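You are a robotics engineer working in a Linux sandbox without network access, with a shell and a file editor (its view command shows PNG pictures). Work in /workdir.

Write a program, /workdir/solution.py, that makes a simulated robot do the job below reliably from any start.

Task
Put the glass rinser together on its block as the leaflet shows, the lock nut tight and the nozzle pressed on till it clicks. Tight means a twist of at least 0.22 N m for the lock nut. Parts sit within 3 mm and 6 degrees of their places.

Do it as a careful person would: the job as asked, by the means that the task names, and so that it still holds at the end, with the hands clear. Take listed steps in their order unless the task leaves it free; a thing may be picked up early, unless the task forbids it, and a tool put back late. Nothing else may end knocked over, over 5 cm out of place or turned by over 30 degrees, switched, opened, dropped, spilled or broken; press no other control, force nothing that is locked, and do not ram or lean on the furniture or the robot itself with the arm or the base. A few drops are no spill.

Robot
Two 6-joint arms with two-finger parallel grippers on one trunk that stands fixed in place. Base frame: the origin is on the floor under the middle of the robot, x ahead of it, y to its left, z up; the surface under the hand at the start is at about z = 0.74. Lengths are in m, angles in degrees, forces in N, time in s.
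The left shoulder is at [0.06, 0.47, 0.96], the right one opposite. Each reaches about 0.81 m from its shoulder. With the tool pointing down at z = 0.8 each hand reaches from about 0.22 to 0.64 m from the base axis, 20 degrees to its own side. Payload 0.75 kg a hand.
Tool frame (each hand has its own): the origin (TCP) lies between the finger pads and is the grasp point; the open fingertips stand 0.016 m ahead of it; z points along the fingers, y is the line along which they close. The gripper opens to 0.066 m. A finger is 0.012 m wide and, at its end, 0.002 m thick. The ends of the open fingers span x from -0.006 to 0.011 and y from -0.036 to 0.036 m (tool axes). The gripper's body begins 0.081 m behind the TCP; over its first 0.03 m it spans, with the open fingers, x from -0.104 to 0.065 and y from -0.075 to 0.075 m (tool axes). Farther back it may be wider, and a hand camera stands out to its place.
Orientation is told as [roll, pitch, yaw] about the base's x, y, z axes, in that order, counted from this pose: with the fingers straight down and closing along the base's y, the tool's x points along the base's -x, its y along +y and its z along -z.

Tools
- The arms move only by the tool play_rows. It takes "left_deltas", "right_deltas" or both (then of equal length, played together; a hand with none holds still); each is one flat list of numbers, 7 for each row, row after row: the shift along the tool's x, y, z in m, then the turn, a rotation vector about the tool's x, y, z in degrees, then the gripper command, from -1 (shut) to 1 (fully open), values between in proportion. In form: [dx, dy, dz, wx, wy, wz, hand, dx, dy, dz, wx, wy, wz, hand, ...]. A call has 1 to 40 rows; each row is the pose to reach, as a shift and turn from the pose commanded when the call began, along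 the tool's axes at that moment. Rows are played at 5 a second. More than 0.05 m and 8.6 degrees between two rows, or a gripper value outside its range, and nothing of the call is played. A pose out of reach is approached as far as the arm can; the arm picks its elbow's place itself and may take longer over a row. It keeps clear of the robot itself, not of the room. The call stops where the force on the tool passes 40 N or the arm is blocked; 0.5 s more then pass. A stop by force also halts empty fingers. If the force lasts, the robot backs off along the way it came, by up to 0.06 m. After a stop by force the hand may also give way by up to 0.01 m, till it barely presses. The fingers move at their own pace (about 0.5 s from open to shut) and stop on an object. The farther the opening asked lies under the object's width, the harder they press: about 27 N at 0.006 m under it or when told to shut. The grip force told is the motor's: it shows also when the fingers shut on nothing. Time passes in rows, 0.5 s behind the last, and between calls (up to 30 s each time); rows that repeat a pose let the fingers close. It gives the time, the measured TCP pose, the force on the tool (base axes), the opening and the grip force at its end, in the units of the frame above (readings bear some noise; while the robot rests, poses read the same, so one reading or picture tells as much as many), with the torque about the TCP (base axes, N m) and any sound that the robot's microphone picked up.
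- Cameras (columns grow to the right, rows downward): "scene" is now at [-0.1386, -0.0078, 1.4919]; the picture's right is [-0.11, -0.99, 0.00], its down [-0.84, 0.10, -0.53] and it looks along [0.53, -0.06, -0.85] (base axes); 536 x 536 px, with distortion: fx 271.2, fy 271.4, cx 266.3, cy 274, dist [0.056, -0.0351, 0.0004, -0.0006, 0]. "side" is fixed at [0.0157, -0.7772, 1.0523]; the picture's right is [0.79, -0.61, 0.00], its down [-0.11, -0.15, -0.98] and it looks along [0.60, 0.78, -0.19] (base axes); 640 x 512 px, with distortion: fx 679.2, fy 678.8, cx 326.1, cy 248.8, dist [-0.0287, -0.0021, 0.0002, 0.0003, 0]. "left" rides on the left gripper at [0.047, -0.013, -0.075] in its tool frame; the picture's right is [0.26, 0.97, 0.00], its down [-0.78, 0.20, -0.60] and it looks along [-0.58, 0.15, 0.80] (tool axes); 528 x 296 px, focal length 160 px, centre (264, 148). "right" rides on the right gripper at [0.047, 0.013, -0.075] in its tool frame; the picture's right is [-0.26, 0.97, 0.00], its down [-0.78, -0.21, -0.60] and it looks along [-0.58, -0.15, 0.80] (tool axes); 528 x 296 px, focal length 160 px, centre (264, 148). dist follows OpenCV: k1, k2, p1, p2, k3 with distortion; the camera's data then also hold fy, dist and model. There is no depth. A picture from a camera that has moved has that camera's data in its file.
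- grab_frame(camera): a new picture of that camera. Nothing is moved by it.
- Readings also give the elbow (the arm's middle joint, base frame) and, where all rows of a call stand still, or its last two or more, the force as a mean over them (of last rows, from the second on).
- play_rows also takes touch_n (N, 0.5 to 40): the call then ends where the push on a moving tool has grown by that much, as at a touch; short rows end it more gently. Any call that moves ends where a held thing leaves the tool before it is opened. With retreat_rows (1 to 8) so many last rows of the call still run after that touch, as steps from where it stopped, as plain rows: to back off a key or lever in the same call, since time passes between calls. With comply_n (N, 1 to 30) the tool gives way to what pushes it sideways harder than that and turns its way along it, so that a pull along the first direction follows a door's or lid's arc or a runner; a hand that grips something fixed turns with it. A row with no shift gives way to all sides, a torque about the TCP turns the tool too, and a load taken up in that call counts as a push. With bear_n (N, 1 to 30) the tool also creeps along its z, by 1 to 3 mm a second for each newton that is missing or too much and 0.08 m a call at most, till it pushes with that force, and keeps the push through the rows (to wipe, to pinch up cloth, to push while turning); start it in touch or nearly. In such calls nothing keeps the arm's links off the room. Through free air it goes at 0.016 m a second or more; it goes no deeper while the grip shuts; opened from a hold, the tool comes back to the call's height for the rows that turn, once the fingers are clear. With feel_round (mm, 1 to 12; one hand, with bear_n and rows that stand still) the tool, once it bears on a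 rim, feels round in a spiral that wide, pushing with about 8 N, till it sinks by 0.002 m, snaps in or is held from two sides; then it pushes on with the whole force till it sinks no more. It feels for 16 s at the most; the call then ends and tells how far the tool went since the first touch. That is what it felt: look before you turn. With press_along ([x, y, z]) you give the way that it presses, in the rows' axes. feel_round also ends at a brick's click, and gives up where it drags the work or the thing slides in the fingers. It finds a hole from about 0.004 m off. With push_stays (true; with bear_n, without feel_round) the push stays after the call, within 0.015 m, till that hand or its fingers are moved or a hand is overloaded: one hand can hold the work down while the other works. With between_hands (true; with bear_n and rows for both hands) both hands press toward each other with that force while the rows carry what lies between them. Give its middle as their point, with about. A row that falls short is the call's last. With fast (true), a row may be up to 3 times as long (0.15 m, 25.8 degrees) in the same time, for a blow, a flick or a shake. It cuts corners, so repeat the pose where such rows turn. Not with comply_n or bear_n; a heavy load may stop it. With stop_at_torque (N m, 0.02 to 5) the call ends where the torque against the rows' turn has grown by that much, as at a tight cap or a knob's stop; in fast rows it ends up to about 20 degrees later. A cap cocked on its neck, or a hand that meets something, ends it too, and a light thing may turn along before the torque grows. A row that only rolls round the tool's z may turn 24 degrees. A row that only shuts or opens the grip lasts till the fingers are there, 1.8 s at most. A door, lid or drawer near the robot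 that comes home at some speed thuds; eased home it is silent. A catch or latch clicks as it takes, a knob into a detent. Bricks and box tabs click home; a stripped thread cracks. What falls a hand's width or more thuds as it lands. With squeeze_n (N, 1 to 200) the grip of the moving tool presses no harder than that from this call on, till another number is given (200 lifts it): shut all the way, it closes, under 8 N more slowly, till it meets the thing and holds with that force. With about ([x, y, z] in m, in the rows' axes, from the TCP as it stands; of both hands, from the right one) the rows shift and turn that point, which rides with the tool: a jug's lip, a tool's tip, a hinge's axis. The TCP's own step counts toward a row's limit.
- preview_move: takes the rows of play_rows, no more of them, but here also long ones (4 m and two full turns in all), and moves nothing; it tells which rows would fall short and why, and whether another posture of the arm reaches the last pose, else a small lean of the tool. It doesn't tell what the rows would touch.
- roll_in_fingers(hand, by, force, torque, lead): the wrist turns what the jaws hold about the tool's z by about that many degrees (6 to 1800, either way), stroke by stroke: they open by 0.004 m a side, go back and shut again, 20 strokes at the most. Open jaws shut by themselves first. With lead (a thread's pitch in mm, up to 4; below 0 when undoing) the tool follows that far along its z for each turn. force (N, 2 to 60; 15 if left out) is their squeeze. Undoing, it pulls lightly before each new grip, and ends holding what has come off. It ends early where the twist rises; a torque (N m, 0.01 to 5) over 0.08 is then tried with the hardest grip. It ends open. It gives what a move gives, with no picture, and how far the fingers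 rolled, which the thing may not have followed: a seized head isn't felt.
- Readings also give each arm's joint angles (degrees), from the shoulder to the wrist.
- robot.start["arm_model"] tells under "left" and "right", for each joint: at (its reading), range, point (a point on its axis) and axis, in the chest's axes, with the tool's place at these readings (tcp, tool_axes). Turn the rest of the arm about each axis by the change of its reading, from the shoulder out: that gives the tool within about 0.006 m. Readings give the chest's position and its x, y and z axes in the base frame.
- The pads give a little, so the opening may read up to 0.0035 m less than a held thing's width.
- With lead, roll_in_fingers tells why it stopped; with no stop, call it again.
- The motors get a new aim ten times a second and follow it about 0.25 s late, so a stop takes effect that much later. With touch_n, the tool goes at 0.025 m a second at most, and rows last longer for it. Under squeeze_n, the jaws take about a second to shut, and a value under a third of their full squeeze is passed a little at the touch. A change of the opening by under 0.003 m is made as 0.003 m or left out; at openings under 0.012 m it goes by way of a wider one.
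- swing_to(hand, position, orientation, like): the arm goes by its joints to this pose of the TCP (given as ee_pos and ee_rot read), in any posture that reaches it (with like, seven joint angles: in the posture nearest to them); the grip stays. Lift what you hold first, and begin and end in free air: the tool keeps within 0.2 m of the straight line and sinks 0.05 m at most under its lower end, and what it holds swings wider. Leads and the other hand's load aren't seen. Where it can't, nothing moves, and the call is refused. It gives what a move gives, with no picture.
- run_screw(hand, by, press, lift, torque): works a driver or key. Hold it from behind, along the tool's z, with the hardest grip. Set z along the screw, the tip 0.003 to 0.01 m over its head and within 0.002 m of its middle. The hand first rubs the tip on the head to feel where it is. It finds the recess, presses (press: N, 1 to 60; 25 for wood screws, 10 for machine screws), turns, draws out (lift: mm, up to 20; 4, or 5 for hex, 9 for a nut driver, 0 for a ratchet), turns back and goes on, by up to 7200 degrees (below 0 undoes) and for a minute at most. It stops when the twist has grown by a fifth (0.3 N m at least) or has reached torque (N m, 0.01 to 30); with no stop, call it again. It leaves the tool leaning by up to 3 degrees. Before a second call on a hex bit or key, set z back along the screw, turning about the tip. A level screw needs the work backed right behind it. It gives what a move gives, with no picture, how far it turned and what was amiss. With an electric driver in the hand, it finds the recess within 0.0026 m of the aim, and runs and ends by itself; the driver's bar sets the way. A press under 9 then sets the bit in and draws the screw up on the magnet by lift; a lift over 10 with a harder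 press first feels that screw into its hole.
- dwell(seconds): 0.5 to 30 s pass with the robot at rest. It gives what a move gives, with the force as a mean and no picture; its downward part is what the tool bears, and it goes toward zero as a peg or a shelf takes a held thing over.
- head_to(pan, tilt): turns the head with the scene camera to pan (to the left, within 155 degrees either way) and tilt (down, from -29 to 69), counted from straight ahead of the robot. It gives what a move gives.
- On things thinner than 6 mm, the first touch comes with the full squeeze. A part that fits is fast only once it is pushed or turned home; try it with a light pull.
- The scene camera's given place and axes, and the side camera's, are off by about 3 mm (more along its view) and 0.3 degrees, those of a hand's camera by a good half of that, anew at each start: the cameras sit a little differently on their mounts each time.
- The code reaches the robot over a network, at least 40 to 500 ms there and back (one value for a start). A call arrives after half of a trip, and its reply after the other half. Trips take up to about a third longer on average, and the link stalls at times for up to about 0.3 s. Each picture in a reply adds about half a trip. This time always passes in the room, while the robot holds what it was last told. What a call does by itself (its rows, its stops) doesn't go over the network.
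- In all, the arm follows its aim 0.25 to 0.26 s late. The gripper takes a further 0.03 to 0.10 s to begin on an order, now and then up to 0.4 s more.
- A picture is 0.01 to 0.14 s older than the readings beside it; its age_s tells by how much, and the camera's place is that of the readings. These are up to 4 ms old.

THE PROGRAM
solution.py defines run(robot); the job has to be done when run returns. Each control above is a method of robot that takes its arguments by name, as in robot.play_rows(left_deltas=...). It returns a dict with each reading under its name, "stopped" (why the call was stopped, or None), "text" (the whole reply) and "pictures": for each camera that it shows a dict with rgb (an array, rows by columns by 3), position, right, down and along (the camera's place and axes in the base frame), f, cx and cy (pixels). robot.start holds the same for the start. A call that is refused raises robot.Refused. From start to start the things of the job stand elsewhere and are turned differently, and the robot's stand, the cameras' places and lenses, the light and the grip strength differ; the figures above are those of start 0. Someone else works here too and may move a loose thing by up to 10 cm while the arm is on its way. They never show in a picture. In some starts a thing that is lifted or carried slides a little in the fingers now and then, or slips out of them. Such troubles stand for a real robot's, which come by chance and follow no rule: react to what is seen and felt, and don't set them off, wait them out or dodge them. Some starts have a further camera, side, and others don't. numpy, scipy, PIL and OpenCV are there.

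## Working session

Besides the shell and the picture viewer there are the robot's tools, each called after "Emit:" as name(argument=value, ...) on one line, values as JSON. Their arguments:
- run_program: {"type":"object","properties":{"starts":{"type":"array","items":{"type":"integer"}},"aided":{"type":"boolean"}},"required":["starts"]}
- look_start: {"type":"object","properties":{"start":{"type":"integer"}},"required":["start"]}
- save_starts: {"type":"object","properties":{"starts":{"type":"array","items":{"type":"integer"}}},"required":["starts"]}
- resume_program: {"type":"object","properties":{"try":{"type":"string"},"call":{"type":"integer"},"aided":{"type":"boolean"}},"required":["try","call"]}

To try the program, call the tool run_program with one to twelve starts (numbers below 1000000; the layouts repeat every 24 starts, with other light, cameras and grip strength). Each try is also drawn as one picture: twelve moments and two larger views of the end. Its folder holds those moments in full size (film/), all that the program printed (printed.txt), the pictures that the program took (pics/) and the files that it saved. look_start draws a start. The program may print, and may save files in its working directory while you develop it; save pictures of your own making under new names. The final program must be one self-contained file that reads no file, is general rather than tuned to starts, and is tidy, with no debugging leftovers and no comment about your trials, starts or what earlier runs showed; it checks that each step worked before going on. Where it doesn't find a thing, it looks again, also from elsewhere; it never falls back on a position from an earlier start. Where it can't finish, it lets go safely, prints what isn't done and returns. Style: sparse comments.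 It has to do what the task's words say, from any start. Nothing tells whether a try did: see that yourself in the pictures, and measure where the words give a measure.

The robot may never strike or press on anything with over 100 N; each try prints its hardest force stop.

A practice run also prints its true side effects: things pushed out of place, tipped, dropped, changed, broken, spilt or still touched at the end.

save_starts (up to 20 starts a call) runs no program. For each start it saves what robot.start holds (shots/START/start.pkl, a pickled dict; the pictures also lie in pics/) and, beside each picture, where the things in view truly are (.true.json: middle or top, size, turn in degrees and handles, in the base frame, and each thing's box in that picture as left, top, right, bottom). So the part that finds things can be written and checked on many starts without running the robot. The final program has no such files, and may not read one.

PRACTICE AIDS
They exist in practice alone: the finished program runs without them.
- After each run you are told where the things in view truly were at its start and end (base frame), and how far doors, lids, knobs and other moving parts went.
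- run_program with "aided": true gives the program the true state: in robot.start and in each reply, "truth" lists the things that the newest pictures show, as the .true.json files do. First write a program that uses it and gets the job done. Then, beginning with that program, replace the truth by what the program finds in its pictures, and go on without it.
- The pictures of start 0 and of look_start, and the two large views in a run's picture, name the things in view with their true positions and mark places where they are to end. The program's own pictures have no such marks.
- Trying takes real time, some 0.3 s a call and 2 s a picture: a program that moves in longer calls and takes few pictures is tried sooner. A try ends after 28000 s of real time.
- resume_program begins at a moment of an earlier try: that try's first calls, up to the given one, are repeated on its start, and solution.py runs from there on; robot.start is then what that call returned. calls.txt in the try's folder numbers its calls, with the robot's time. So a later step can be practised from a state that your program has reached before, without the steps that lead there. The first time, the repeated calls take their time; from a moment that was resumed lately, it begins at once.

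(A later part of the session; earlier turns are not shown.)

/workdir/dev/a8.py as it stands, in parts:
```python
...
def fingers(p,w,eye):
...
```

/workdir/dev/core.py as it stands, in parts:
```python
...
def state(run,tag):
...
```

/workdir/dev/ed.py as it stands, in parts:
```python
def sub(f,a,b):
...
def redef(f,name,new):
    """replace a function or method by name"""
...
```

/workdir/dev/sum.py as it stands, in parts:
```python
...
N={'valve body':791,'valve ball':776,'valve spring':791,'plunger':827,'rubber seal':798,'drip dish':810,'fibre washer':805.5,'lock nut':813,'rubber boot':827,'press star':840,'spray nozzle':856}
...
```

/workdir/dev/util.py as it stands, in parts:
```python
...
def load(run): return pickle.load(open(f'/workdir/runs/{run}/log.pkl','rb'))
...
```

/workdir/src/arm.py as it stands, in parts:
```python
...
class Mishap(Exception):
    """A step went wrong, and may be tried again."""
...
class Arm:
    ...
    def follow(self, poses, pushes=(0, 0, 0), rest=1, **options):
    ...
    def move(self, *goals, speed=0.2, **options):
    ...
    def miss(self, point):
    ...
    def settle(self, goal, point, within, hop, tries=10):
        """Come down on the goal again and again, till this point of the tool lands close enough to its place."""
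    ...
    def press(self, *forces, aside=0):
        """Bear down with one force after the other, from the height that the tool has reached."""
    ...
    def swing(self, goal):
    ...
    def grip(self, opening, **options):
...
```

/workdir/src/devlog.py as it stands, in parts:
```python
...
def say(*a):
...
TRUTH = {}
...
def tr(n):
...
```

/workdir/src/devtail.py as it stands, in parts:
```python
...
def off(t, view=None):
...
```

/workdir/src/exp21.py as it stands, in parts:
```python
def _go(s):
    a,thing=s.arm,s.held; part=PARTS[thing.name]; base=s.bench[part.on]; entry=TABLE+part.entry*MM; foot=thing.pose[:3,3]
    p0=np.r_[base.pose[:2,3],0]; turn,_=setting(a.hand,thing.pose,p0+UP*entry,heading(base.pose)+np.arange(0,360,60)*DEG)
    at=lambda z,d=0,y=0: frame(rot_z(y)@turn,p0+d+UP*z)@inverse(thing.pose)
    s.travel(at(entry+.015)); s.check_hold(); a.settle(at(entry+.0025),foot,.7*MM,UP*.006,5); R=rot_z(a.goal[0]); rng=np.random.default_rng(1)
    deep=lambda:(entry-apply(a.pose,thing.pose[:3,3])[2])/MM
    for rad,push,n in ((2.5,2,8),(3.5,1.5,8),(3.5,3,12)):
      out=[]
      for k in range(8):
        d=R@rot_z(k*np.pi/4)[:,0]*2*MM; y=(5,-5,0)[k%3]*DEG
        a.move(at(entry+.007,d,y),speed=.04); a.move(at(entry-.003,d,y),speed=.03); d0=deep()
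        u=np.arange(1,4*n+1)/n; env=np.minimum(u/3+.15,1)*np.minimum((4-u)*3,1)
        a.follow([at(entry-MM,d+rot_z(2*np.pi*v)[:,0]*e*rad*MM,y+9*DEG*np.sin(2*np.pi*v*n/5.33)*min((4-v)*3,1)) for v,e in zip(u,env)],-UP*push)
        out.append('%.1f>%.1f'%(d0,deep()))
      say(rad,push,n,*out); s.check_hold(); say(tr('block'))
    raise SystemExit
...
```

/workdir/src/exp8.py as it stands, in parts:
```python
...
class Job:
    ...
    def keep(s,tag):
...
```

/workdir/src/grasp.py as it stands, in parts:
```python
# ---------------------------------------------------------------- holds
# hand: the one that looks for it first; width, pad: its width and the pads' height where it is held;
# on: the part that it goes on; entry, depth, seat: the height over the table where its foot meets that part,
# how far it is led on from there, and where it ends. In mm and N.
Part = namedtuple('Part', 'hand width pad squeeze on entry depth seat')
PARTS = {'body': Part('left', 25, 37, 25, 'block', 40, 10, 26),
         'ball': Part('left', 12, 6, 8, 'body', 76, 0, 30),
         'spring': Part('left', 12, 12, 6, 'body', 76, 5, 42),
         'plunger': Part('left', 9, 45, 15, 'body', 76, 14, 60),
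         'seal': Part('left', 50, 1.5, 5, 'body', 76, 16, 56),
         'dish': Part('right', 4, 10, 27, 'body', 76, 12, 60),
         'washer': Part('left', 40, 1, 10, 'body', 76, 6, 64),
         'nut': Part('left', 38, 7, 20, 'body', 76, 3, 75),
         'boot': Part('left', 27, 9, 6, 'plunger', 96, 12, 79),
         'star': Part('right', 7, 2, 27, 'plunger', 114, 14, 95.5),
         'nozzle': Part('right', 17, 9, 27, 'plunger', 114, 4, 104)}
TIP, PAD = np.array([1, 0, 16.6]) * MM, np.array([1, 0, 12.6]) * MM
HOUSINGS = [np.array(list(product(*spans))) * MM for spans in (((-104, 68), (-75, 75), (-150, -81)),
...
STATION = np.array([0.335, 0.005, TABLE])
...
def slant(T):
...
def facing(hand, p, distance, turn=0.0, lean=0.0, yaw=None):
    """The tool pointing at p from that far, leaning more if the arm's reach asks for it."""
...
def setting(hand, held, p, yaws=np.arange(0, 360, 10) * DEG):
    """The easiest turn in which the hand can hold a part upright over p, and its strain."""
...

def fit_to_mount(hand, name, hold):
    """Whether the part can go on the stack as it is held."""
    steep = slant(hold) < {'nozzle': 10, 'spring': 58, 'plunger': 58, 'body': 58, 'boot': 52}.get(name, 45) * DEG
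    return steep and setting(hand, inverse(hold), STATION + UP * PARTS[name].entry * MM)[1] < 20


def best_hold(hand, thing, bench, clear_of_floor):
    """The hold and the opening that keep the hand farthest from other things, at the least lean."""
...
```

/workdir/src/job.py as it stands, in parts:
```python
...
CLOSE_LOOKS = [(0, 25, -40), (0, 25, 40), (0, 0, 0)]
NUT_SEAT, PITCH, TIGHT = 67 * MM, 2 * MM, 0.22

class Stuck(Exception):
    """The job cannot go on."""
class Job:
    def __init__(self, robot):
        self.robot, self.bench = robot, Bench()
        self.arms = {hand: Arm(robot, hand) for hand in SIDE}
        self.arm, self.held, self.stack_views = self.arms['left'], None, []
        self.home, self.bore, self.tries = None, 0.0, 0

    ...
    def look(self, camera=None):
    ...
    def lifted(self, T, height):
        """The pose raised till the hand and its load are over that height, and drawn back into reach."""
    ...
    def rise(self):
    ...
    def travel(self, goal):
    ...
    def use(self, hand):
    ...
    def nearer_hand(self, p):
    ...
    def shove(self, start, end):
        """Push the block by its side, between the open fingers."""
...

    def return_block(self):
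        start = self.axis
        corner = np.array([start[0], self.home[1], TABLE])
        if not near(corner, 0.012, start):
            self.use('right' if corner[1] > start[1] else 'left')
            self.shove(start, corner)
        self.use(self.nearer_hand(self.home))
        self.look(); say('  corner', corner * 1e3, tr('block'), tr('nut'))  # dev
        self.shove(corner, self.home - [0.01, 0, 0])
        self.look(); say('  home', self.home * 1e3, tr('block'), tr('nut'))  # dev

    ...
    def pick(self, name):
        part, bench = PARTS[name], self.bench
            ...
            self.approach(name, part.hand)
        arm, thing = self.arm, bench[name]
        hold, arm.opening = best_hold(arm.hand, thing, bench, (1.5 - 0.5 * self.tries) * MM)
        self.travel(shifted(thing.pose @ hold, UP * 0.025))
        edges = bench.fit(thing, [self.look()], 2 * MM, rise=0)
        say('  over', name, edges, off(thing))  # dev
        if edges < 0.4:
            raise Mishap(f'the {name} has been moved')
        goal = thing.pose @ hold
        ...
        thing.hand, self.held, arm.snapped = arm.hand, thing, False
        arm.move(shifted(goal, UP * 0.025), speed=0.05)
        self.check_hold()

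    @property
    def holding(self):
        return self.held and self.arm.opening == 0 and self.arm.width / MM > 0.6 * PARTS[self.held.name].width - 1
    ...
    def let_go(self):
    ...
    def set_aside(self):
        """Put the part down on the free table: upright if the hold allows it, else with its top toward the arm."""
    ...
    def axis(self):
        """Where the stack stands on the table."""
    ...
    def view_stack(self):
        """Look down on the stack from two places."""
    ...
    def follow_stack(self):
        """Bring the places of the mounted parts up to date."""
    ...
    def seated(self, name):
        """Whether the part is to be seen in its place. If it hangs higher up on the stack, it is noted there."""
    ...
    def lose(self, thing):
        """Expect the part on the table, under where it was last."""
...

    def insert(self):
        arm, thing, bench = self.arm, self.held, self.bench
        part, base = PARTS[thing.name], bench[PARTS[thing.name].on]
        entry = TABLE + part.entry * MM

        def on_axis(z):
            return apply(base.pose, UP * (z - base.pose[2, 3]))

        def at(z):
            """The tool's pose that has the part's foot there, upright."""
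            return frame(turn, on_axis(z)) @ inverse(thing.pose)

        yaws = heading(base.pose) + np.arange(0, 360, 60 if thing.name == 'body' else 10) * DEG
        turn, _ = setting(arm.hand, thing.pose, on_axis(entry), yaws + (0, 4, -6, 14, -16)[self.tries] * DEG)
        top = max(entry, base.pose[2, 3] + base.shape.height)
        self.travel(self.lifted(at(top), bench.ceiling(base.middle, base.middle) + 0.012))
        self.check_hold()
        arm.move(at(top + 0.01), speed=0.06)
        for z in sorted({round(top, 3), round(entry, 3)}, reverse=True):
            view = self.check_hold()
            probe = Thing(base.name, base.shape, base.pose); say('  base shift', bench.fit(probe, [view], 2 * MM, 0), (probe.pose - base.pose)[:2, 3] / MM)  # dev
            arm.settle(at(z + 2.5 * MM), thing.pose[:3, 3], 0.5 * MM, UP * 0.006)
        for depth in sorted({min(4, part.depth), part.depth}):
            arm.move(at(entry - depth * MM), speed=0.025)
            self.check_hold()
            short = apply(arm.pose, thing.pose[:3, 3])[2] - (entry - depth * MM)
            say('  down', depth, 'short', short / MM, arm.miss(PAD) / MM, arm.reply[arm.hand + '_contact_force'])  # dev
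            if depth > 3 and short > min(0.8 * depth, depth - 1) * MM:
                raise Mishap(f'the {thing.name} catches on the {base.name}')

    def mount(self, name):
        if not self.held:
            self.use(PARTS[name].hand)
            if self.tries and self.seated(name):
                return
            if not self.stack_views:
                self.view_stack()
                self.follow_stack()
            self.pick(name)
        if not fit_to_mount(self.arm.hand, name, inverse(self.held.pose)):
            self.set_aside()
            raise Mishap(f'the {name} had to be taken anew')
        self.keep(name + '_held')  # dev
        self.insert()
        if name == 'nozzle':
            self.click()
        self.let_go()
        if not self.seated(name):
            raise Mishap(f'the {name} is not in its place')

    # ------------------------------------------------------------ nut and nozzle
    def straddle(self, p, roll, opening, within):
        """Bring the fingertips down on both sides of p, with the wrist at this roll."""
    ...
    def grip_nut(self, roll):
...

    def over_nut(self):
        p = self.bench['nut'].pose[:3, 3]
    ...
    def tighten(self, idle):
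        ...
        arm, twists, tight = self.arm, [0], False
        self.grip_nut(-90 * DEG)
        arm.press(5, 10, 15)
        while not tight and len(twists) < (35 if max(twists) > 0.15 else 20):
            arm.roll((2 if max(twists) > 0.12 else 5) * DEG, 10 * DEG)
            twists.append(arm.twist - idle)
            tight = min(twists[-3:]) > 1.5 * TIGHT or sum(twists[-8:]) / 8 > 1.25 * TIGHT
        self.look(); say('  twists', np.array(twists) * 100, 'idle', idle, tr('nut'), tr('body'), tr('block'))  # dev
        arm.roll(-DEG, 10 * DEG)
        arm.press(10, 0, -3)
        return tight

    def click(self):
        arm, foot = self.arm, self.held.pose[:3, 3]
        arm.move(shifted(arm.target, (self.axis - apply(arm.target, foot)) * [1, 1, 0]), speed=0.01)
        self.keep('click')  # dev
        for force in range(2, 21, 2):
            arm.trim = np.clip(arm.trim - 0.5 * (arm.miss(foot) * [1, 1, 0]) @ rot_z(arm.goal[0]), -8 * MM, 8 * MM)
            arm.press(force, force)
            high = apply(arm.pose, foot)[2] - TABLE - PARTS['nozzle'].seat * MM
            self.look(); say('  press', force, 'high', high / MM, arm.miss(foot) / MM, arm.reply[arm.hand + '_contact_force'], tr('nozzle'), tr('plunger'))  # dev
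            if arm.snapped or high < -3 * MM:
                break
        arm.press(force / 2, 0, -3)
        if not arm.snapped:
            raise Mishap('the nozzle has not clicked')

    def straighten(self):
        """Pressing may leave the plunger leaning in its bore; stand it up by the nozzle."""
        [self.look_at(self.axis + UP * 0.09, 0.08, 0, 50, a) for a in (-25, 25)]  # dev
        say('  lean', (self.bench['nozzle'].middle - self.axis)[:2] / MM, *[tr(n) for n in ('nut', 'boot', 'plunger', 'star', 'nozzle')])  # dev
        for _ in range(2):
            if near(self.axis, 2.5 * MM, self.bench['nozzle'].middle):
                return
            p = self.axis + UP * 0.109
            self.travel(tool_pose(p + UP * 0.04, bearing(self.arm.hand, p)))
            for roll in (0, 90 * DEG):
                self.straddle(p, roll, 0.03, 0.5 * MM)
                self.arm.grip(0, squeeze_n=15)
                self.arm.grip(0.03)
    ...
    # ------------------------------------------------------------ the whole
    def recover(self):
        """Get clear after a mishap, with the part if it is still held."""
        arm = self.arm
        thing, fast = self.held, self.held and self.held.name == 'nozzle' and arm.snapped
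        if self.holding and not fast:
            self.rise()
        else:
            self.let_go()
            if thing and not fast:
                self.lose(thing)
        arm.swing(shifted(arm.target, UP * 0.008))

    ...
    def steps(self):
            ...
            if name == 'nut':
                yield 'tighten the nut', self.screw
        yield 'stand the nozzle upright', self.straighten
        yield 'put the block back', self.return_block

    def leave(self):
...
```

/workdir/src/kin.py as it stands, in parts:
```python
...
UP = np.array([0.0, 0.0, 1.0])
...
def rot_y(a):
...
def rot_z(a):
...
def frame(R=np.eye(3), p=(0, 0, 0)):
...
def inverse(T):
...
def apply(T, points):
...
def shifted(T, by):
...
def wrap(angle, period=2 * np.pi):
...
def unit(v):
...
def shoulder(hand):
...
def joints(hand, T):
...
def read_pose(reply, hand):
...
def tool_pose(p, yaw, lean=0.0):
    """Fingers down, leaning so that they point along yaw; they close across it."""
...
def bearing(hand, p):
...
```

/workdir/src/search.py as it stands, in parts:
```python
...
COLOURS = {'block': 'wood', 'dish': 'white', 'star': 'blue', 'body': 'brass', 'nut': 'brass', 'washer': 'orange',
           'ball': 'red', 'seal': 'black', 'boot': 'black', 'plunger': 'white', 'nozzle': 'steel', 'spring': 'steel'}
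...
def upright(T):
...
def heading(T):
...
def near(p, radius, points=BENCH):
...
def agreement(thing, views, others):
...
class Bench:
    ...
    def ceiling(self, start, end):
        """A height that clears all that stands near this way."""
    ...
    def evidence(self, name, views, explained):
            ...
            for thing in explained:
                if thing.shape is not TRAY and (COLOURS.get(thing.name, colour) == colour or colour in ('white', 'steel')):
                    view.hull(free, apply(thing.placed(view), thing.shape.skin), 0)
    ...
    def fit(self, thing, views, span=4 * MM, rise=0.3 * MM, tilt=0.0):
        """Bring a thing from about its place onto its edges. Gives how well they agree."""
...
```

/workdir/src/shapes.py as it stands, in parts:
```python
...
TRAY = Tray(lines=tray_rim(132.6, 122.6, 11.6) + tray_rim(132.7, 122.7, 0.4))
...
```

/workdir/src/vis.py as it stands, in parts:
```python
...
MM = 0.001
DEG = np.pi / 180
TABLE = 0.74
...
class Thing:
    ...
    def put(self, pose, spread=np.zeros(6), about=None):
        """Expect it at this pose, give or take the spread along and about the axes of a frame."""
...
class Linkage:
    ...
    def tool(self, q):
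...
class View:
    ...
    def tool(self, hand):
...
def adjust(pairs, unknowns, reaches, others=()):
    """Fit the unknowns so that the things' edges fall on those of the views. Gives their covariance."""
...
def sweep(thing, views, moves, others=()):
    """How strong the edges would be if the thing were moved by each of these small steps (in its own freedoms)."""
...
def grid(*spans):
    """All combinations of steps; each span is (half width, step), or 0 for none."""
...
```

```bash
cd /workdir/dev; python3 - <<'E'
from core import *
for s in (72,73,74,75,77,79,80,81,82):
    run='028_start%d'%s; st=pickle.load(open(f'/workdir/runs/{run}/states.pkl','rb')); L,_=state(run,list(st)[-1]); seq=[]; last=[]
    for i,(n,k,r,note) in enumerate(load(run)):
        if note.get('tag')=='tighten_the_nut' and 'left_ee_pos' in r:
            T={t['name']:t for t in r['truth']}
            if r['left_finger_force']>10:
                P=L['left'].tool(joints('left',read_pose(r,'left'))); seq.append((wrap(heading(P)/DEG-T['lock nut']['yaw'],36),r['left_grip_width']*1e3,r['left_moment'][2],wrap(T['lock nut']['yaw']-T['valve body']['yaw'],360),T['holding block']['yaw']))
            elif seq: last,seq=seq,[]
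    print(s,len(last),' | '.join('%.0f w%.1f m%.2f n%d b%d'%last[i] for i in (0,len(last)//2,-5,-3,-1)))
E
grep -h twists ../runs/028*/dev.txt | cut -c1-190 | sed 's/<nut.*//; s/\. */ /g' | head -12
```

```text
72 10 2 w35.5 m0.09 n-19 b-94 | -2 w35.2 m0.44 n-22 b-94 | -2 w35.2 m0.44 n-22 b-94 | -3 w35.5 m0.61 n-25 b-94 | -3 w35.5 m0.14 n-25 b-94
73 12 -16 w36.7 m-0.06 n-124 b-79 | 16 w37.1 m0.42 n-132 b-80 | 15 w36.7 m0.40 n-133 b-80 | 12 w36.7 m0.38 n-134 b-80 | 12 w36.7 m0.08 n-134 b-80
74 10 -11 w36.5 m-0.01 n-168 b7 | -14 w36.7 m0.50 n-171 b7 | -14 w36.7 m0.50 n-171 b7 | -14 w36.7 m0.59 n-175 b7 | -14 w36.7 m0.13 n-175 b7
75 12 5 w35.8 m-0.06 n-143 b-81 | -0 w35.5 m0.36 n-148 b-81 | -0 w35.5 m0.45 n-150 b-81 | -1 w35.5 m0.50 n-153 b-81 | -0 w35.5 m-0.03 n-154 b-81
77 8 -9 w36.7 m-0.07 n13 b-79 | -8 w36.3 m0.57 n8 b-79 | -8 w36.3 m0.57 n10 b-79 | -8 w36.3 m0.65 n6 b-79 | -8 w36.3 m0.15 n5 b-79
79 8 -9 w36.2 m-0.05 n120 b-90 | -8 w36.0 m0.54 n114 b-90 | -9 w36.0 m0.45 n116 b-90 | -8 w36.0 m0.54 n112 b-90 | -9 w36.0 m0.17 n112 b-90
80 12 -15 w37.0 m-0.01 n71 b-83 | 18 w37.0 m0.39 n65 b-83 | 15 w37.0 m0.36 n65 b-83 | 12 w36.5 m0.30 n64 b-83 | 12 w36.5 m-0.04 n64 b-83
81 13 12 w36.7 m-0.04 n172 b-82 | 4 w36.1 m0.21 n170 b-82 | 0 w35.6 m0.55 n170 b-82 | -0 w35.3 m0.62 n168 b-82 | 0 w35.3 m0.18 n166 b-82
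82 11 -15 w37.0 m-0.07 n-141 b-88 | -15 w37.0 m0.53 n-146 b-88 | -17 w37.0 m0.48 n-147 b-88 | 16 w37.0 m0.41 n-148 b-88 | 16 w37.0 m0.02 n-148 b-88
  twists [ 0 16 5 23 5 32 5 34 5 42 5 51 5] idle 0 095 
  twists [ 0 12 28 30 35 33 31 27 29 ] idle 0 09 
  twists [ 0 30 5 34 5 31 5 38 5 41 5 47 5] idle 0 115 
  twists [ 0 16 5 20 5 27 5 32 5 31 5 40 5 37 5 45 5] idle 0 045 
  twists [ 0 29 5 43 5 43 5 51 5] idle 0 135 
  twists [ 0 30 5 36 5 45 5 45 5] idle 0 085 
  twists [ 0 34 31 34 38 32 29 16 23 ] idle 0 07 
  twists [ 0 11 36 21 19 10 28 44 48 51 ] idle 0 11 
  twists [ 0 23 34 33 43 38 33 31 ] idle 0 1 
```

```bash
cd /workdir/dev; python3 - <<'E'
from core import *
for s in range(72,84):
    run='028_start%d'%s; out=[]; p=None
    for i,(n,k,r,note) in enumerate(load(run)):
        T={t['name']:t for t in r.get('truth',[])}
        if 'holding block' in T:
            y=T['holding block']['yaw']
            if p is None or abs(y-p)>4: out.append('%d:%s@%d'%(y,(note.get('tag') or '')[:5],i)); p=y
    print(s,*out)
E
grep -h 'stroke' ../runs/028_start7[24]/dev.txt | cut -c1-120
```

```text
72 -92:@0 -101:put_t@647
73 -92:@0 -86:bring@41 -79:bring@43
74 11:@0
75 -87:@0 -81:bring@43
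76 100:@0
77 -90:@0 -79:bring@63
78 -92:@0 -86:bring@43
79 -83:@0 -90:bring@44
80 -92:@0 -83:bring@43
81 -87:@0 -80:bring@43
82 -92:@0
83 -90:@0
  stroke 148.7 0.08 37 None
  stroke 148.9 0.11 35.5 None
  stroke 148.9 0.07 35.5 None
  stroke 148.4 0.12 37 None
  stroke 101.7 -0.05 36.5 stopped in row 30 (left hand): the torque grew by the amount asked; the commanded pose is now 
  stroke 150.3 0.11 35.5 None
  stroke 150.4 0.13 37 None
  stroke 150.2 0.12 36.5 None
  stroke 150.2 0.07 35.3 None
  stroke 115.9 -0.1 35.3 stopped in row 31 (left hand): the torque grew by the amount asked; the commanded pose is now t
```

```bash
cd /workdir/src; mkdir -p ../bak/028; cp *.py ../bak/028/; python3 - <<'E'
exec(open('../dev/ed.py').read())
# parts
s=open('grasp.py').read(); a=s.index("# hand: the one"); b=s.index("TIP, PAD =")
open('grasp.py','w').write(s[:a]+'''# hand: the one that looks for it first; width, pad: its width and the pads' height where it is held;
# on: the part that it goes on; entry, depths, seat: the height over the table where its foot meets that part,
# the stages by which it is led on from there, and where it ends. In mm and N.
Part = namedtuple('Part', 'hand width pad squeeze on entry depths seat')
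PARTS = {'body': Part('left', 25, 37, 25, 'block', 40, (4, 10), 26),
         'ball': Part('left', 12, 6, 8, 'body', 76, (0,), 30),
         'spring': Part('left', 12, 12, 6, 'body', 76, (5,), 42),
         'plunger': Part('left', 9, 45, 15, 'body', 76, (5, 14), 60),
         'seal': Part('left', 50, 1.5, 5, 'body', 76, (5, 16), 56),
         'dish': Part('right', 4, 10, 27, 'body', 76, (5, 12), 60),
         'washer': Part('left', 40, 1, 10, 'body', 76, (6,), 64),
         'nut': Part('left', 38, 7, 20, 'body', 76, (3,), 75),
         'boot': Part('left', 27, 9, 6, 'plunger', 96, (5, 12), 79),
         'star': Part('right', 7, 2, 27, 'plunger', 114, (5, 14), 95.5),
         'nozzle': Part('right', 17, 9, 27, 'plunger', 114, (8,), 104)}
'''+s[b:])
redef('grasp','fit_to_mount','''def fit_to_mount(hand, name, hold, leeway=0):
    """Whether the part can go on the stack as it is held."""
    most = {'nozzle': 10, 'spring': 58, 'plunger': 58, 'body': 58, 'boot': 52}.get(name, 45) + leeway
    return slant(hold) < most * DEG and setting(hand, inverse(hold), STATION + UP * PARTS[name].entry * MM)[1] < 20 + leeway
''')
sub('job',"if not fit_to_mount(self.arm.hand, name, inverse(self.held.pose)):","if not fit_to_mount(self.arm.hand, name, inverse(self.held.pose), 6):")
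sub('job','''        hold, arm.opening = best_hold(''','''        if name == 'spring' and not upright(thing.pose) and thing.pose[:2, 2] @ (thing.middle - shoulder(arm.hand))[:2] > 0:
            thing.put(thing.pose @ frame(rot_y(np.pi), UP * thing.shape.height))
        hold, arm.opening = best_hold(''')
sub('job','''        if edges < 0.4:
            raise Mishap(f'the {name} has been moved')''','''        if edges < (0.25 if COLOURS[name] == 'steel' else 0.4):
            raise Mishap(f'the {name} has been moved')''')
sub('job','''        arm.move(shifted(goal, UP * 0.025), speed=0.05)
        self.check_hold()
''','''        arm.move(shifted(goal, UP * 0.025), speed=0.05)
        self.hold = thing.pose
        self.check_hold(1.5 * MM)
        self.hold = thing.pose
''')
redef('job','check_hold','''    def fit_hold(self, view, aside, slide, pivot):
        """Fit the held part to the view, allowing it to have moved by about this much between the pads."""
        thing, down, dish = self.held, -self.arm.pose[2], self.held.name == 'dish'
        turns = {'ball': (0, 0, 0), 'dish': (4, 3, 0), 'star': (1, 2 * pivot, 2)}.get(thing.name, (1, pivot, 0))
        aside += 2.5 * MM * dish
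        thing.put(self.hold, [aside, 0.4 * MM, slide, *np.radians(turns)], frame(rot_y(np.arctan2(down[0], down[2])), PAD))
        moves = grid((2 * aside, 0.6 * MM), 0, (2 * slide, MM), (8 * DEG * dish, 0.7 * DEG), (2 * turns[1] * DEG, 2 * DEG), 0)
        thing.motion.value = moves[sweep(thing, [view], moves, self.bench).argmax()]
        adjust([(view, thing)], [thing.motion], (3, 2, 1.5, 1.2), self.bench)
        edges = agreement(thing, [view], self.bench)
        say('  in hand', thing.motion.value * np.r_[[1e3] * 3, [57.3] * 3], edges, off(thing, view))  # dev
        return edges, thing.pose

    def check_hold(self, aside=0.5 * MM):
        """See how the part lies in the fingers."""
        view = self.look()
        if not self.holding:
            raise Mishap(f'the {self.held.name} has slipped out')
        edges, pose = self.fit_hold(view, aside, MM, 1.5 if COLOURS[self.held.name] == 'steel' else 3)
        if edges < 0.5:
            better, moved = self.fit_hold(view, MM, 5 * MM, 10)
            if better > edges + 0.17:
                self.hold = pose = moved
        self.held.put(pose)
''')
sub('job',"self.home, self.bore, self.tries = None, 0.0, 0","self.hold, self.home, self.bore, self.flats, self.tries = None, None, 0.0, 0.0, 0")
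sub('job',"NUT_SEAT, PITCH, TIGHT = 67 * MM, 2 * MM, 0.22","""# Where a part is tried while it catches: mm away from the shoulder and across, and degrees of turn.
NUDGES = [(0, 0, 0), (-0.8, 0, 3), (-0.8, 0, -3), (0, 0.8, 0), (0, -0.8, 0), (-1.6, 0, 0), (0.8, 0, 0)]
NUT_SEAT, PITCH, TIGHT, FLAT = 67 * MM, 2 * MM, 0.22, 36 * DEG""")
redef('job','insert','''    def insert(self):
        arm, thing, bench = self.arm, self.held, self.bench
        part, base = PARTS[thing.name], bench[PARTS[thing.name].on]
        entry = TABLE + part.entry * MM

        def on_axis(z):
            return apply(base.pose, UP * (z - base.pose[2, 3]))

        def at(z, out=0, across=0, more=0):
            """The tool's pose that has the part's foot there, upright."""
            p = on_axis(z) + rot_z(bearing(arm.hand, base.middle)) @ [out * MM, across * MM, 0]
            return frame(turn @ rot_z(more * DEG), p) @ inverse(thing.pose)

        def goes_in(nudge):
            arm.settle(at(entry + 2.5 * MM, *nudge), thing.pose[:3, 3], 0.55 * MM, UP * 0.006, tries=8)
            for depth in part.depths:
                arm.move(at(entry - depth * MM, *nudge), speed=0.025)
                self.check_hold()
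                short = (apply(arm.pose, thing.pose[:3, 3])[2] - entry) / MM + depth
                say('  down', depth, 'short', short, arm.miss(PAD) / MM, arm.reply[arm.hand + '_contact_force'])  # dev
                if depth > 3 and short > 1 + 0.6 * depth:
                    say('CAUGHT', thing.name)  # dev
                    arm.move(at(entry + 4 * MM), speed=0.03)
                    self.check_hold()
                    return False
            return True

        yaws = heading(base.pose) + np.arange(0, 360, 60 if thing.name == 'body' else 10) * DEG
        turn, _ = setting(arm.hand, thing.pose, on_axis(entry), yaws + (0, 6, -6, 16, -16)[self.tries] * DEG)
        top = max(entry, base.pose[2, 3] + base.shape.height)
        self.travel(self.lifted(at(top), bench.ceiling(base.middle, base.middle) + 0.012))
        self.check_hold()
        arm.move(at(top + 0.01), speed=0.06)
        self.check_hold()
        if top > entry + 5 * MM:
            arm.settle(at(top + 2.5 * MM), thing.pose[:3, 3], MM, UP * 0.006)
        if not any(goes_in(nudge) for nudge in NUDGES):
            raise Mishap(f'the {thing.name} catches on the {base.name}')
''')
redef('job','mount','''    def mount(self, name):
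        if not self.held:
            self.use(PARTS[name].hand)
            if self.tries and name != 'nozzle' and self.seated(name):
                return
        if self.held and self.tries or not self.stack_views:
            self.view_stack()
            self.follow_stack()
        if not self.held:
            self.pick(name)
        if not fit_to_mount(self.arm.hand, name, inverse(self.held.pose), 6):
            self.set_aside()
            raise Mishap(f'the {name} had to be taken anew')
        self.keep(name + '_held')  # dev
        self.insert()
        if name == 'nozzle':
            return self.click()
        self.let_go()
        if not self.seated(name):
            raise Mishap(f'the {name} is not in its place')
''')
redef('job','click','''    def click(self):
        """The plunger gives way to a slow push, so push briskly."""
        arm, nozzle = self.arm, self.held
        seat = self.axis + UP * PARTS['nozzle'].seat * MM
        home = shifted(arm.target, seat - apply(arm.target, nozzle.pose[:3, 3]))
        self.keep('click')  # dev
        for force in (12, 14, 16, 19, 22):
            arm.move(shifted(home, UP * 6 * MM), speed=0.015)
            arm.follow([home], -UP * force)
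            say('  press', force, arm.miss(PAD) / MM, arm.reply[arm.hand + '_contact_force'], tr('nozzle'), tr('plunger'), tr('boot'))  # dev
            if arm.snapped:
                break
        arm.move(shifted(home, UP * (arm.miss(PAD) + 2 * MM)), speed=0.01)
        self.let_go()
        if not arm.snapped:
            raise Stuck('the nozzle does not click')
        nozzle.put(frame(p=seat))
        self.bench.stack.append('nozzle')
''')
sub('job',"    def over_nut(self):",'''    def grip_flats(self, squeeze):
        """Grip a ring again and again, a little farther round, till it is as narrow as it gets."""
        arm, widths = self.arm, []
        for k in range(27):
            arm.grip(0, squeeze_n=squeeze)
            widths.append(arm.width / MM)
            if k >= 8 and widths[-1] < min(widths) + 0.016 * k:
                say('  flats', np.array(widths), *['%.0f' % wrap(heading(arm.pose) / DEG - TRUTH[n]['yaw'], 36) for n in ('nut', 'boot') if n in TRUTH])  # dev
                return
            arm.grip(arm.width + 8 * MM)
            arm.roll(FLAT / 9, 20 * DEG)
        raise Mishap('no flats are to be felt')

    def over_nut(self):''')
sub('job','''        self.grip_nut(-90 * DEG)
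''','''        self.grip_nut(-110 * DEG)
        self.grip_flats(200)
''')
sub('job',"arm.roll((2 if max(twists) > 0.12 else 5) * DEG, 10 * DEG)","arm.roll((1.5 if max(twists) > 0.12 else 4) * DEG, 10 * DEG)")
sub('job',"tight = min(twists[-3:]) > 1.5 * TIGHT or","tight = min(twists[-3:]) > 1.4 * TIGHT or")
sub('job','''        arm.press(10, 0, -3)
        return tight
''','''        arm.press(10, 0, -3)
        self.flats = heading(arm.pose)
        return tight

    def cross_boot(self):
        """With its flats in line with the nut's the boot sinks into the nut; crosswise it stands on top."""
        self.use('left')
        arm, p = self.arm, self.axis + UP * (PARTS['boot'].seat + 4) * MM
        self.travel(tool_pose(p + UP * 0.05, bearing(arm.hand, p)))
        self.straddle(p, -40 * DEG, 0.04, 0.7 * MM)
        self.grip_flats(PARTS['boot'].squeeze)
        if not 0.02 < arm.width < 0.027:
            raise Mishap('the boot is not in the fingers')
        arm.move(shifted(arm.target, UP * 7 * MM), speed=0.02)
        arm.roll(wrap(heading(arm.pose) - self.flats + FLAT / 2, FLAT), 20 * DEG)
        arm.move(shifted(arm.target, -UP * 6 * MM), speed=0.015)
        self.let_go()
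        self.stack_views = []
        say('  crossed', tr('nut'), tr('boot'))  # dev
''')
sub('job','''                yield 'tighten the nut', self.screw
''','''                yield 'tighten the nut', self.screw
            if name == 'boot':
                yield 'seat the boot', self.cross_boot
''')
redef('job','straighten','''    def straighten(self):
        """Pressing may leave the plunger leaning in its bore; stand it up by the nozzle."""
        for roll in (0, 90 * DEG, 0):
            self.view_stack()
            self.follow_stack()
            say('  lean', (self.bench['nozzle'].middle - self.axis)[:2] / MM, *[tr(n) for n in ('nut', 'boot', 'plunger', 'star', 'nozzle')])  # dev
            if near(self.axis, 2.2 * MM, self.bench['nozzle'].middle):
                return
            self.straddle(self.axis + UP * 0.109, roll, 0.03, 0.5 * MM)
            self.arm.grip(0, squeeze_n=15)
            self.let_go()
''')
redef('job','shove','''    def shove(self, end):
        """Push the block by its side, between the open fingers, and see where it has got to."""
        start, dish = self.axis, self.bench['dish']
        way = unit(end - start)
        poses = [facing(self.arm.hand, p + UP * 0.016, TIP[2], lean=30 * DEG, yaw=np.arctan2(way[1], way[0]))
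                 for p in (start - 0.07 * way, start - 0.055 * way, end - 0.045 * way, end - 0.09 * way)]
        self.travel(poses[0])
        self.arm.move(*poses[1:], speed=0.04)
        stack = [(self.bench[name], self.bench[name].pose) for name in self.bench.stack]
        for thing, pose in stack:
            thing.put(shifted(pose, end - start))
        self.view_stack()
        for span in (28 * MM, 7 * MM):
            edges = self.bench.fit(dish, self.stack_views, span)
        moved = (self.axis if edges > 0.4 else end) - start
        for thing, pose in stack:
            thing.put(shifted(pose, moved))
        say('  shoved', end * 1e3, edges, off(dish), tr('block'))  # dev
''')
redef('job','return_block','''    def return_block(self):
        corner = np.array([self.axis[0], self.home[1], TABLE])
        if near(STATION, 0.03, self.axis) and not near(corner, 0.012, self.axis):
            self.use('right' if corner[1] > self.axis[1] else 'left')
            self.shove(corner)
        self.use(self.nearer_hand(self.home))
        self.shove(self.home)
        if not near(self.home, 0.04, self.axis):
            raise Mishap('the block is not back in its place')
''')
sub('job','''        yield 'stand the nozzle upright', self.straighten
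        yield 'put the block back', self.return_block
''','''        yield 'stand the nozzle upright', self.straighten
        yield 'put the block back', self.return_block
''')
redef('job','recover','''    def recover(self):
        """Get clear after a mishap, with the part if it is still held."""
        thing = self.held
        if self.holding:
            self.rise()
        else:
            self.let_go()
            if thing:
                self.lose(thing)
        self.arm.swing(shifted(self.arm.target, UP * 0.008))
''')
sub('search',"if thing.shape is not TRAY and (COLOURS.get(thing.name, colour) == colour or colour in ('white', 'steel')):",
"""pale = colour in ('white', 'steel') and thing.name not in ('block', 'dish')
                if thing.shape is not TRAY and (pale or COLOURS.get(thing.name, colour) == colour):""")
E
cat ../dev/sum.py ../dev/mk.py
```

```text
# sum.py runprefix : one short report a try
from util import *
import re
N={'valve body':791,'valve ball':776,'valve spring':791,'plunger':827,'rubber seal':798,'drip dish':810,'fibre washer':805.5,'lock nut':813,'rubber boot':827,'press star':840,'spray nozzle':856}
for d in sorted(glob.glob(f'/workdir/runs/{sys.argv[1]}_start*'),key=lambda d:int(d.split('start')[1])):
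    n=int(d.split('start')[1]); txt=open(d+'/dev.txt').read().split('\n'); out=[]; tag=''
    for l in txt:
        if l.startswith('STATE'): tag=l.split()[1]
        if l.startswith('MISHAP'): out.append(f'{tag}: {l[7:55]}')
        elif 'Error' in l: out.append(l[:100])
        elif re.match(r'\s+!',l) and 'snap' not in l and 'torque grew' not in l: out.append(tag+l[2:75])
        elif l.startswith('  search'): out.append('search')
        elif l.startswith('  moved'): out.append(l.strip())
    print(f'== {n} (L{n%24}) {txt[-2]} | '+open(d+'/printed.txt').read()[:110].strip()); 
    o=[]
    for x in out:
        if o and o[-1][0]==x: o[-1][1]+=1
        else: o.append([x,1])
    if o: print('   '+'; '.join(x+(f' x{k}' if k>1 else '') for x,k in o)[:int(sys.argv[2]) if len(sys.argv)>2 else 600])
import sys,pickle,base64
# mk.py [@run:tag] [until=tag] [+extra]
files='kin vis shapes search arm grasp devlog job devtail'.split()+[a[1:] for a in sys.argv[1:] if a[0]=='+']
s=''.join(open(f'/workdir/src/{f}.py').read() for f in files)
for a in sys.argv[1:]:
    if a[0]=='@':
        run,tag=a[1:].split(':'); b=pickle.load(open(f'/workdir/runs/{run}/states.pkl','rb'))[tag]
        s=s.replace('STATE = None','STATE = pickle.loads(base64.b64decode(%r))'%base64.b64encode(b)); print('resume',run,'call',pickle.loads(b)['call']+len(open(f'/workdir/runs/{run}/calls.txt').readlines())-len(pickle.load(open(f'/workdir/runs/{run}/log.pkl','rb')))+1)
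    if a.startswith('until='): s=s.replace('UNTIL = None','UNTIL = %r'%a[6:])
open('/workdir/solution.py','w').write(s); compile(s,'solution','exec')
```

```bash
cd /workdir/dev; python3 - <<'E'
from core import *
import re
for s in (73,74,75,77,79,80,81,82):
    run='028_start%d'%s; best={}
    for i,(n,k,r,note) in enumerate(load(run)):
        tag=note.get('tag') or ''
        if tag.startswith('nozzle_held') and n=='play_rows':
            T={t['name']:t for t in r['truth']}; c=lambda n:np.round(np.array(T[n]['centre'])*1e3).astype(int); h=lambda n:(c(n)[2]+sum(T[n]['foot_top_z'])*500)/2
            v=(h('spray nozzle'),'r%.1f p%.1f F%.0f d%d,%d'%(h('spray nozzle')-h('plunger')-29,h('plunger')-827,r['right_contact_force'][2],*(c('spray nozzle')-c('plunger'))[:2]))
            best[tag]=min(best.get(tag,(1e9,'')),v)
    sh=re.findall(r'down 4 short (\S+)',open(f'../runs/{run}/dev.txt').read().split('STATE nozzle ')[1])
    print(s,' | '.join(v[1]+' s'+x[:3] for v,x in zip(best.values(),sh)))
E
```

```text
73 r7.2 p-0.2 F1 d0,0 s2.3
74 r-103.8 p-0.2 F-1 d0,-177 s3.7
75 r5.5 p-0.2 F8 d1,1 s1.0
77 r1.0 p-60.2 F4 d-2,-1 s4.1
79 r3.5 p1.2 F0 d0,0 s3.4
80 r-103.8 p-0.2 F-2 d-4,-175 s3.4
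81 r6.2 p-0.2 F-0 d0,1 s4.3
82 r-9.0 p-66.0 F-2 d19,16 s2.9
```

```bash
cd /workdir/dev; python3 - <<'E'
from core import *
import re
for s in (74,77,79,80,81,82):
    run='028_start%d'%s; txt=open(f'../runs/{run}/dev.txt').read().split('STATE nozzle ')[1]; L=load(run); out=[]
    for m in re.finditer(r'STATE nozzle_held\+* (\d+).*?down 4 short (\S+)',txt,re.S):
        g=[i for i in range(int(m[1])+1,len(L)) if L[i][0]=='grab_frame'][2]; r=L[g-1][2]
        T={t['name']:t for t in r['truth']}; c=lambda n:np.round(np.array(T[n]['centre'])*1e3).astype(int); h=lambda n:(c(n)[2]+sum(T[n]['foot_top_z'])*500)/2
        out.append('r%.1f p%.1f F%.0f d%d,%d s%s'%(h('spray nozzle')-h('plunger')-29,h('plunger')-827,r['right_contact_force'][2],*(c('spray nozzle')-c('plunger'))[:2],m[2][:3]))
    print(s,' | '.join(out))
E
```

```text
74 r8.0 p-0.2 F4 d0,1 s3.7 | r10.0 p-1.0 F9 d2,4 s5.9 | r8.8 p-0.8 F4 d1,2 s4.9 | r8.0 p-0.8 F5 d1,2 s4.4 | r8.0 p-0.8 F5 d1,2 s4.0
77 r8.5 p-0.2 F4 d-1,2 s4.1 | r7.2 p-0.2 F5 d-1,2 s3.0 | r7.2 p-0.2 F6 d-1,2 s2.8 | r0.0 p16.0 F11 d-1,-2 s6.7 | r0.2 p16.0 F12 d-2,-2 s6.7
79 r7.5 p-0.8 F6 d1,0 s3.4 | r6.5 p-0.8 F6 d1,0 s2.1 | r5.5 p-0.2 F2 d0,-2 s0.9 | r3.2 p4.0 F1 d1,-1 s3.1 | r3.2 p2.0 F1 d0,-1 s1.2
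80 r7.8 p-0.8 F6 d-1,1 s3.4 | r7.8 p-0.8 F5 d-1,1 s3.3 | r8.8 p-0.8 F3 d-1,0 s3.9 | r8.2 p-0.2 F4 d-1,1 s3.9 | r7.8 p-0.8 F5 d-1,1 s3.4
81 r8.5 p-0.2 F4 d1,-1 s4.3 | r7.2 p-0.2 F4 d1,-1 s3.6 | r6.2 p-0.2 F6 d1,0 s1.9
82 r7.8 p-0.8 F6 d0,-2 s2.9 | r4.0 p15.8 F14 d-1,2 s9.9 | r2.8 p5.0 F0 d1,0 s-2. | r2.0 p9.0 F1 d1,1 s-0. | r1.5 p15.2 F10 d1,3 s5.0
```

```bash
cd /workdir/src; python3 - <<'E'
exec(open('../dev/ed.py').read())
sub('grasp',"114, (8,), 104)","114, (3,), 104)")
redef('job','click','''    def star_lifted(self):
        view, star = self.look(), self.bench['star']
        place, edges = star.pose, []
        for rise in (0, 5, 8, 11):
            star.put(shifted(place, UP * rise * MM))
            edges.append(self.bench.fit(star, [view], 3 * MM, MM, 3 * DEG))
        star.put(place)
        say('  lifted?', np.array(edges) * 100, tr('star'))  # dev
        return np.argmax(edges) > 0

    def click(self):
        """The plunger gives way to a slow push, so push briskly."""
        arm, nozzle = self.arm, self.held
        seat = self.axis + UP * PARTS['nozzle'].seat * MM
        home = shifted(arm.target, seat - apply(arm.target, nozzle.pose[:3, 3]))
        arm.move(shifted(arm.target, -UP * 3 * MM), speed=0.015)
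        self.keep('click')  # dev
        for force in (12, 14, 16, 19, 22):
            arm.move(shifted(home, UP * 4 * MM), speed=0.015)
            arm.follow([home], -UP * force)
            say('  press', force, arm.miss(PAD) / MM, arm.reply[arm.hand + '_contact_force'], tr('nozzle'), tr('plunger'), tr('boot'))  # dev
            if arm.snapped:
                break
            arm.move(shifted(home, UP * 0.013), speed=0.02)
            if not self.star_lifted():
                raise Mishap('the nozzle is not on the plunger')
        arm.move(shifted(home, UP * min(arm.pose[2, 3] - home[2, 3] + 2 * MM, 4 * MM)), speed=0.01)
        self.let_go()
        if not arm.snapped:
            raise Stuck('the nozzle does not click')
        nozzle.put(frame(p=seat))
        self.bench.stack.append('nozzle')
''')
E
python3 - <<'E'
s=open('/workdir/dev/sum.py').read()
s=s.replace("        elif l.startswith('  search')","        elif l.startswith('CAUGHT'): out.append(l)\n        elif l.startswith('  lifted?'): out.append('nosnap')\n        elif l.startswith('  search')")
open('/workdir/dev/sum.py','w').write(s)
E
python3 ../dev/mk.py @028_start75:tighten_the_nut
```

```text
resume 028_start75 call 335
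```

```bash
cd /workdir/src; python3 ../dev/mk.py; grep -n "\.depth\b" *.py | grep -v exp
```

```text
(no output)
```

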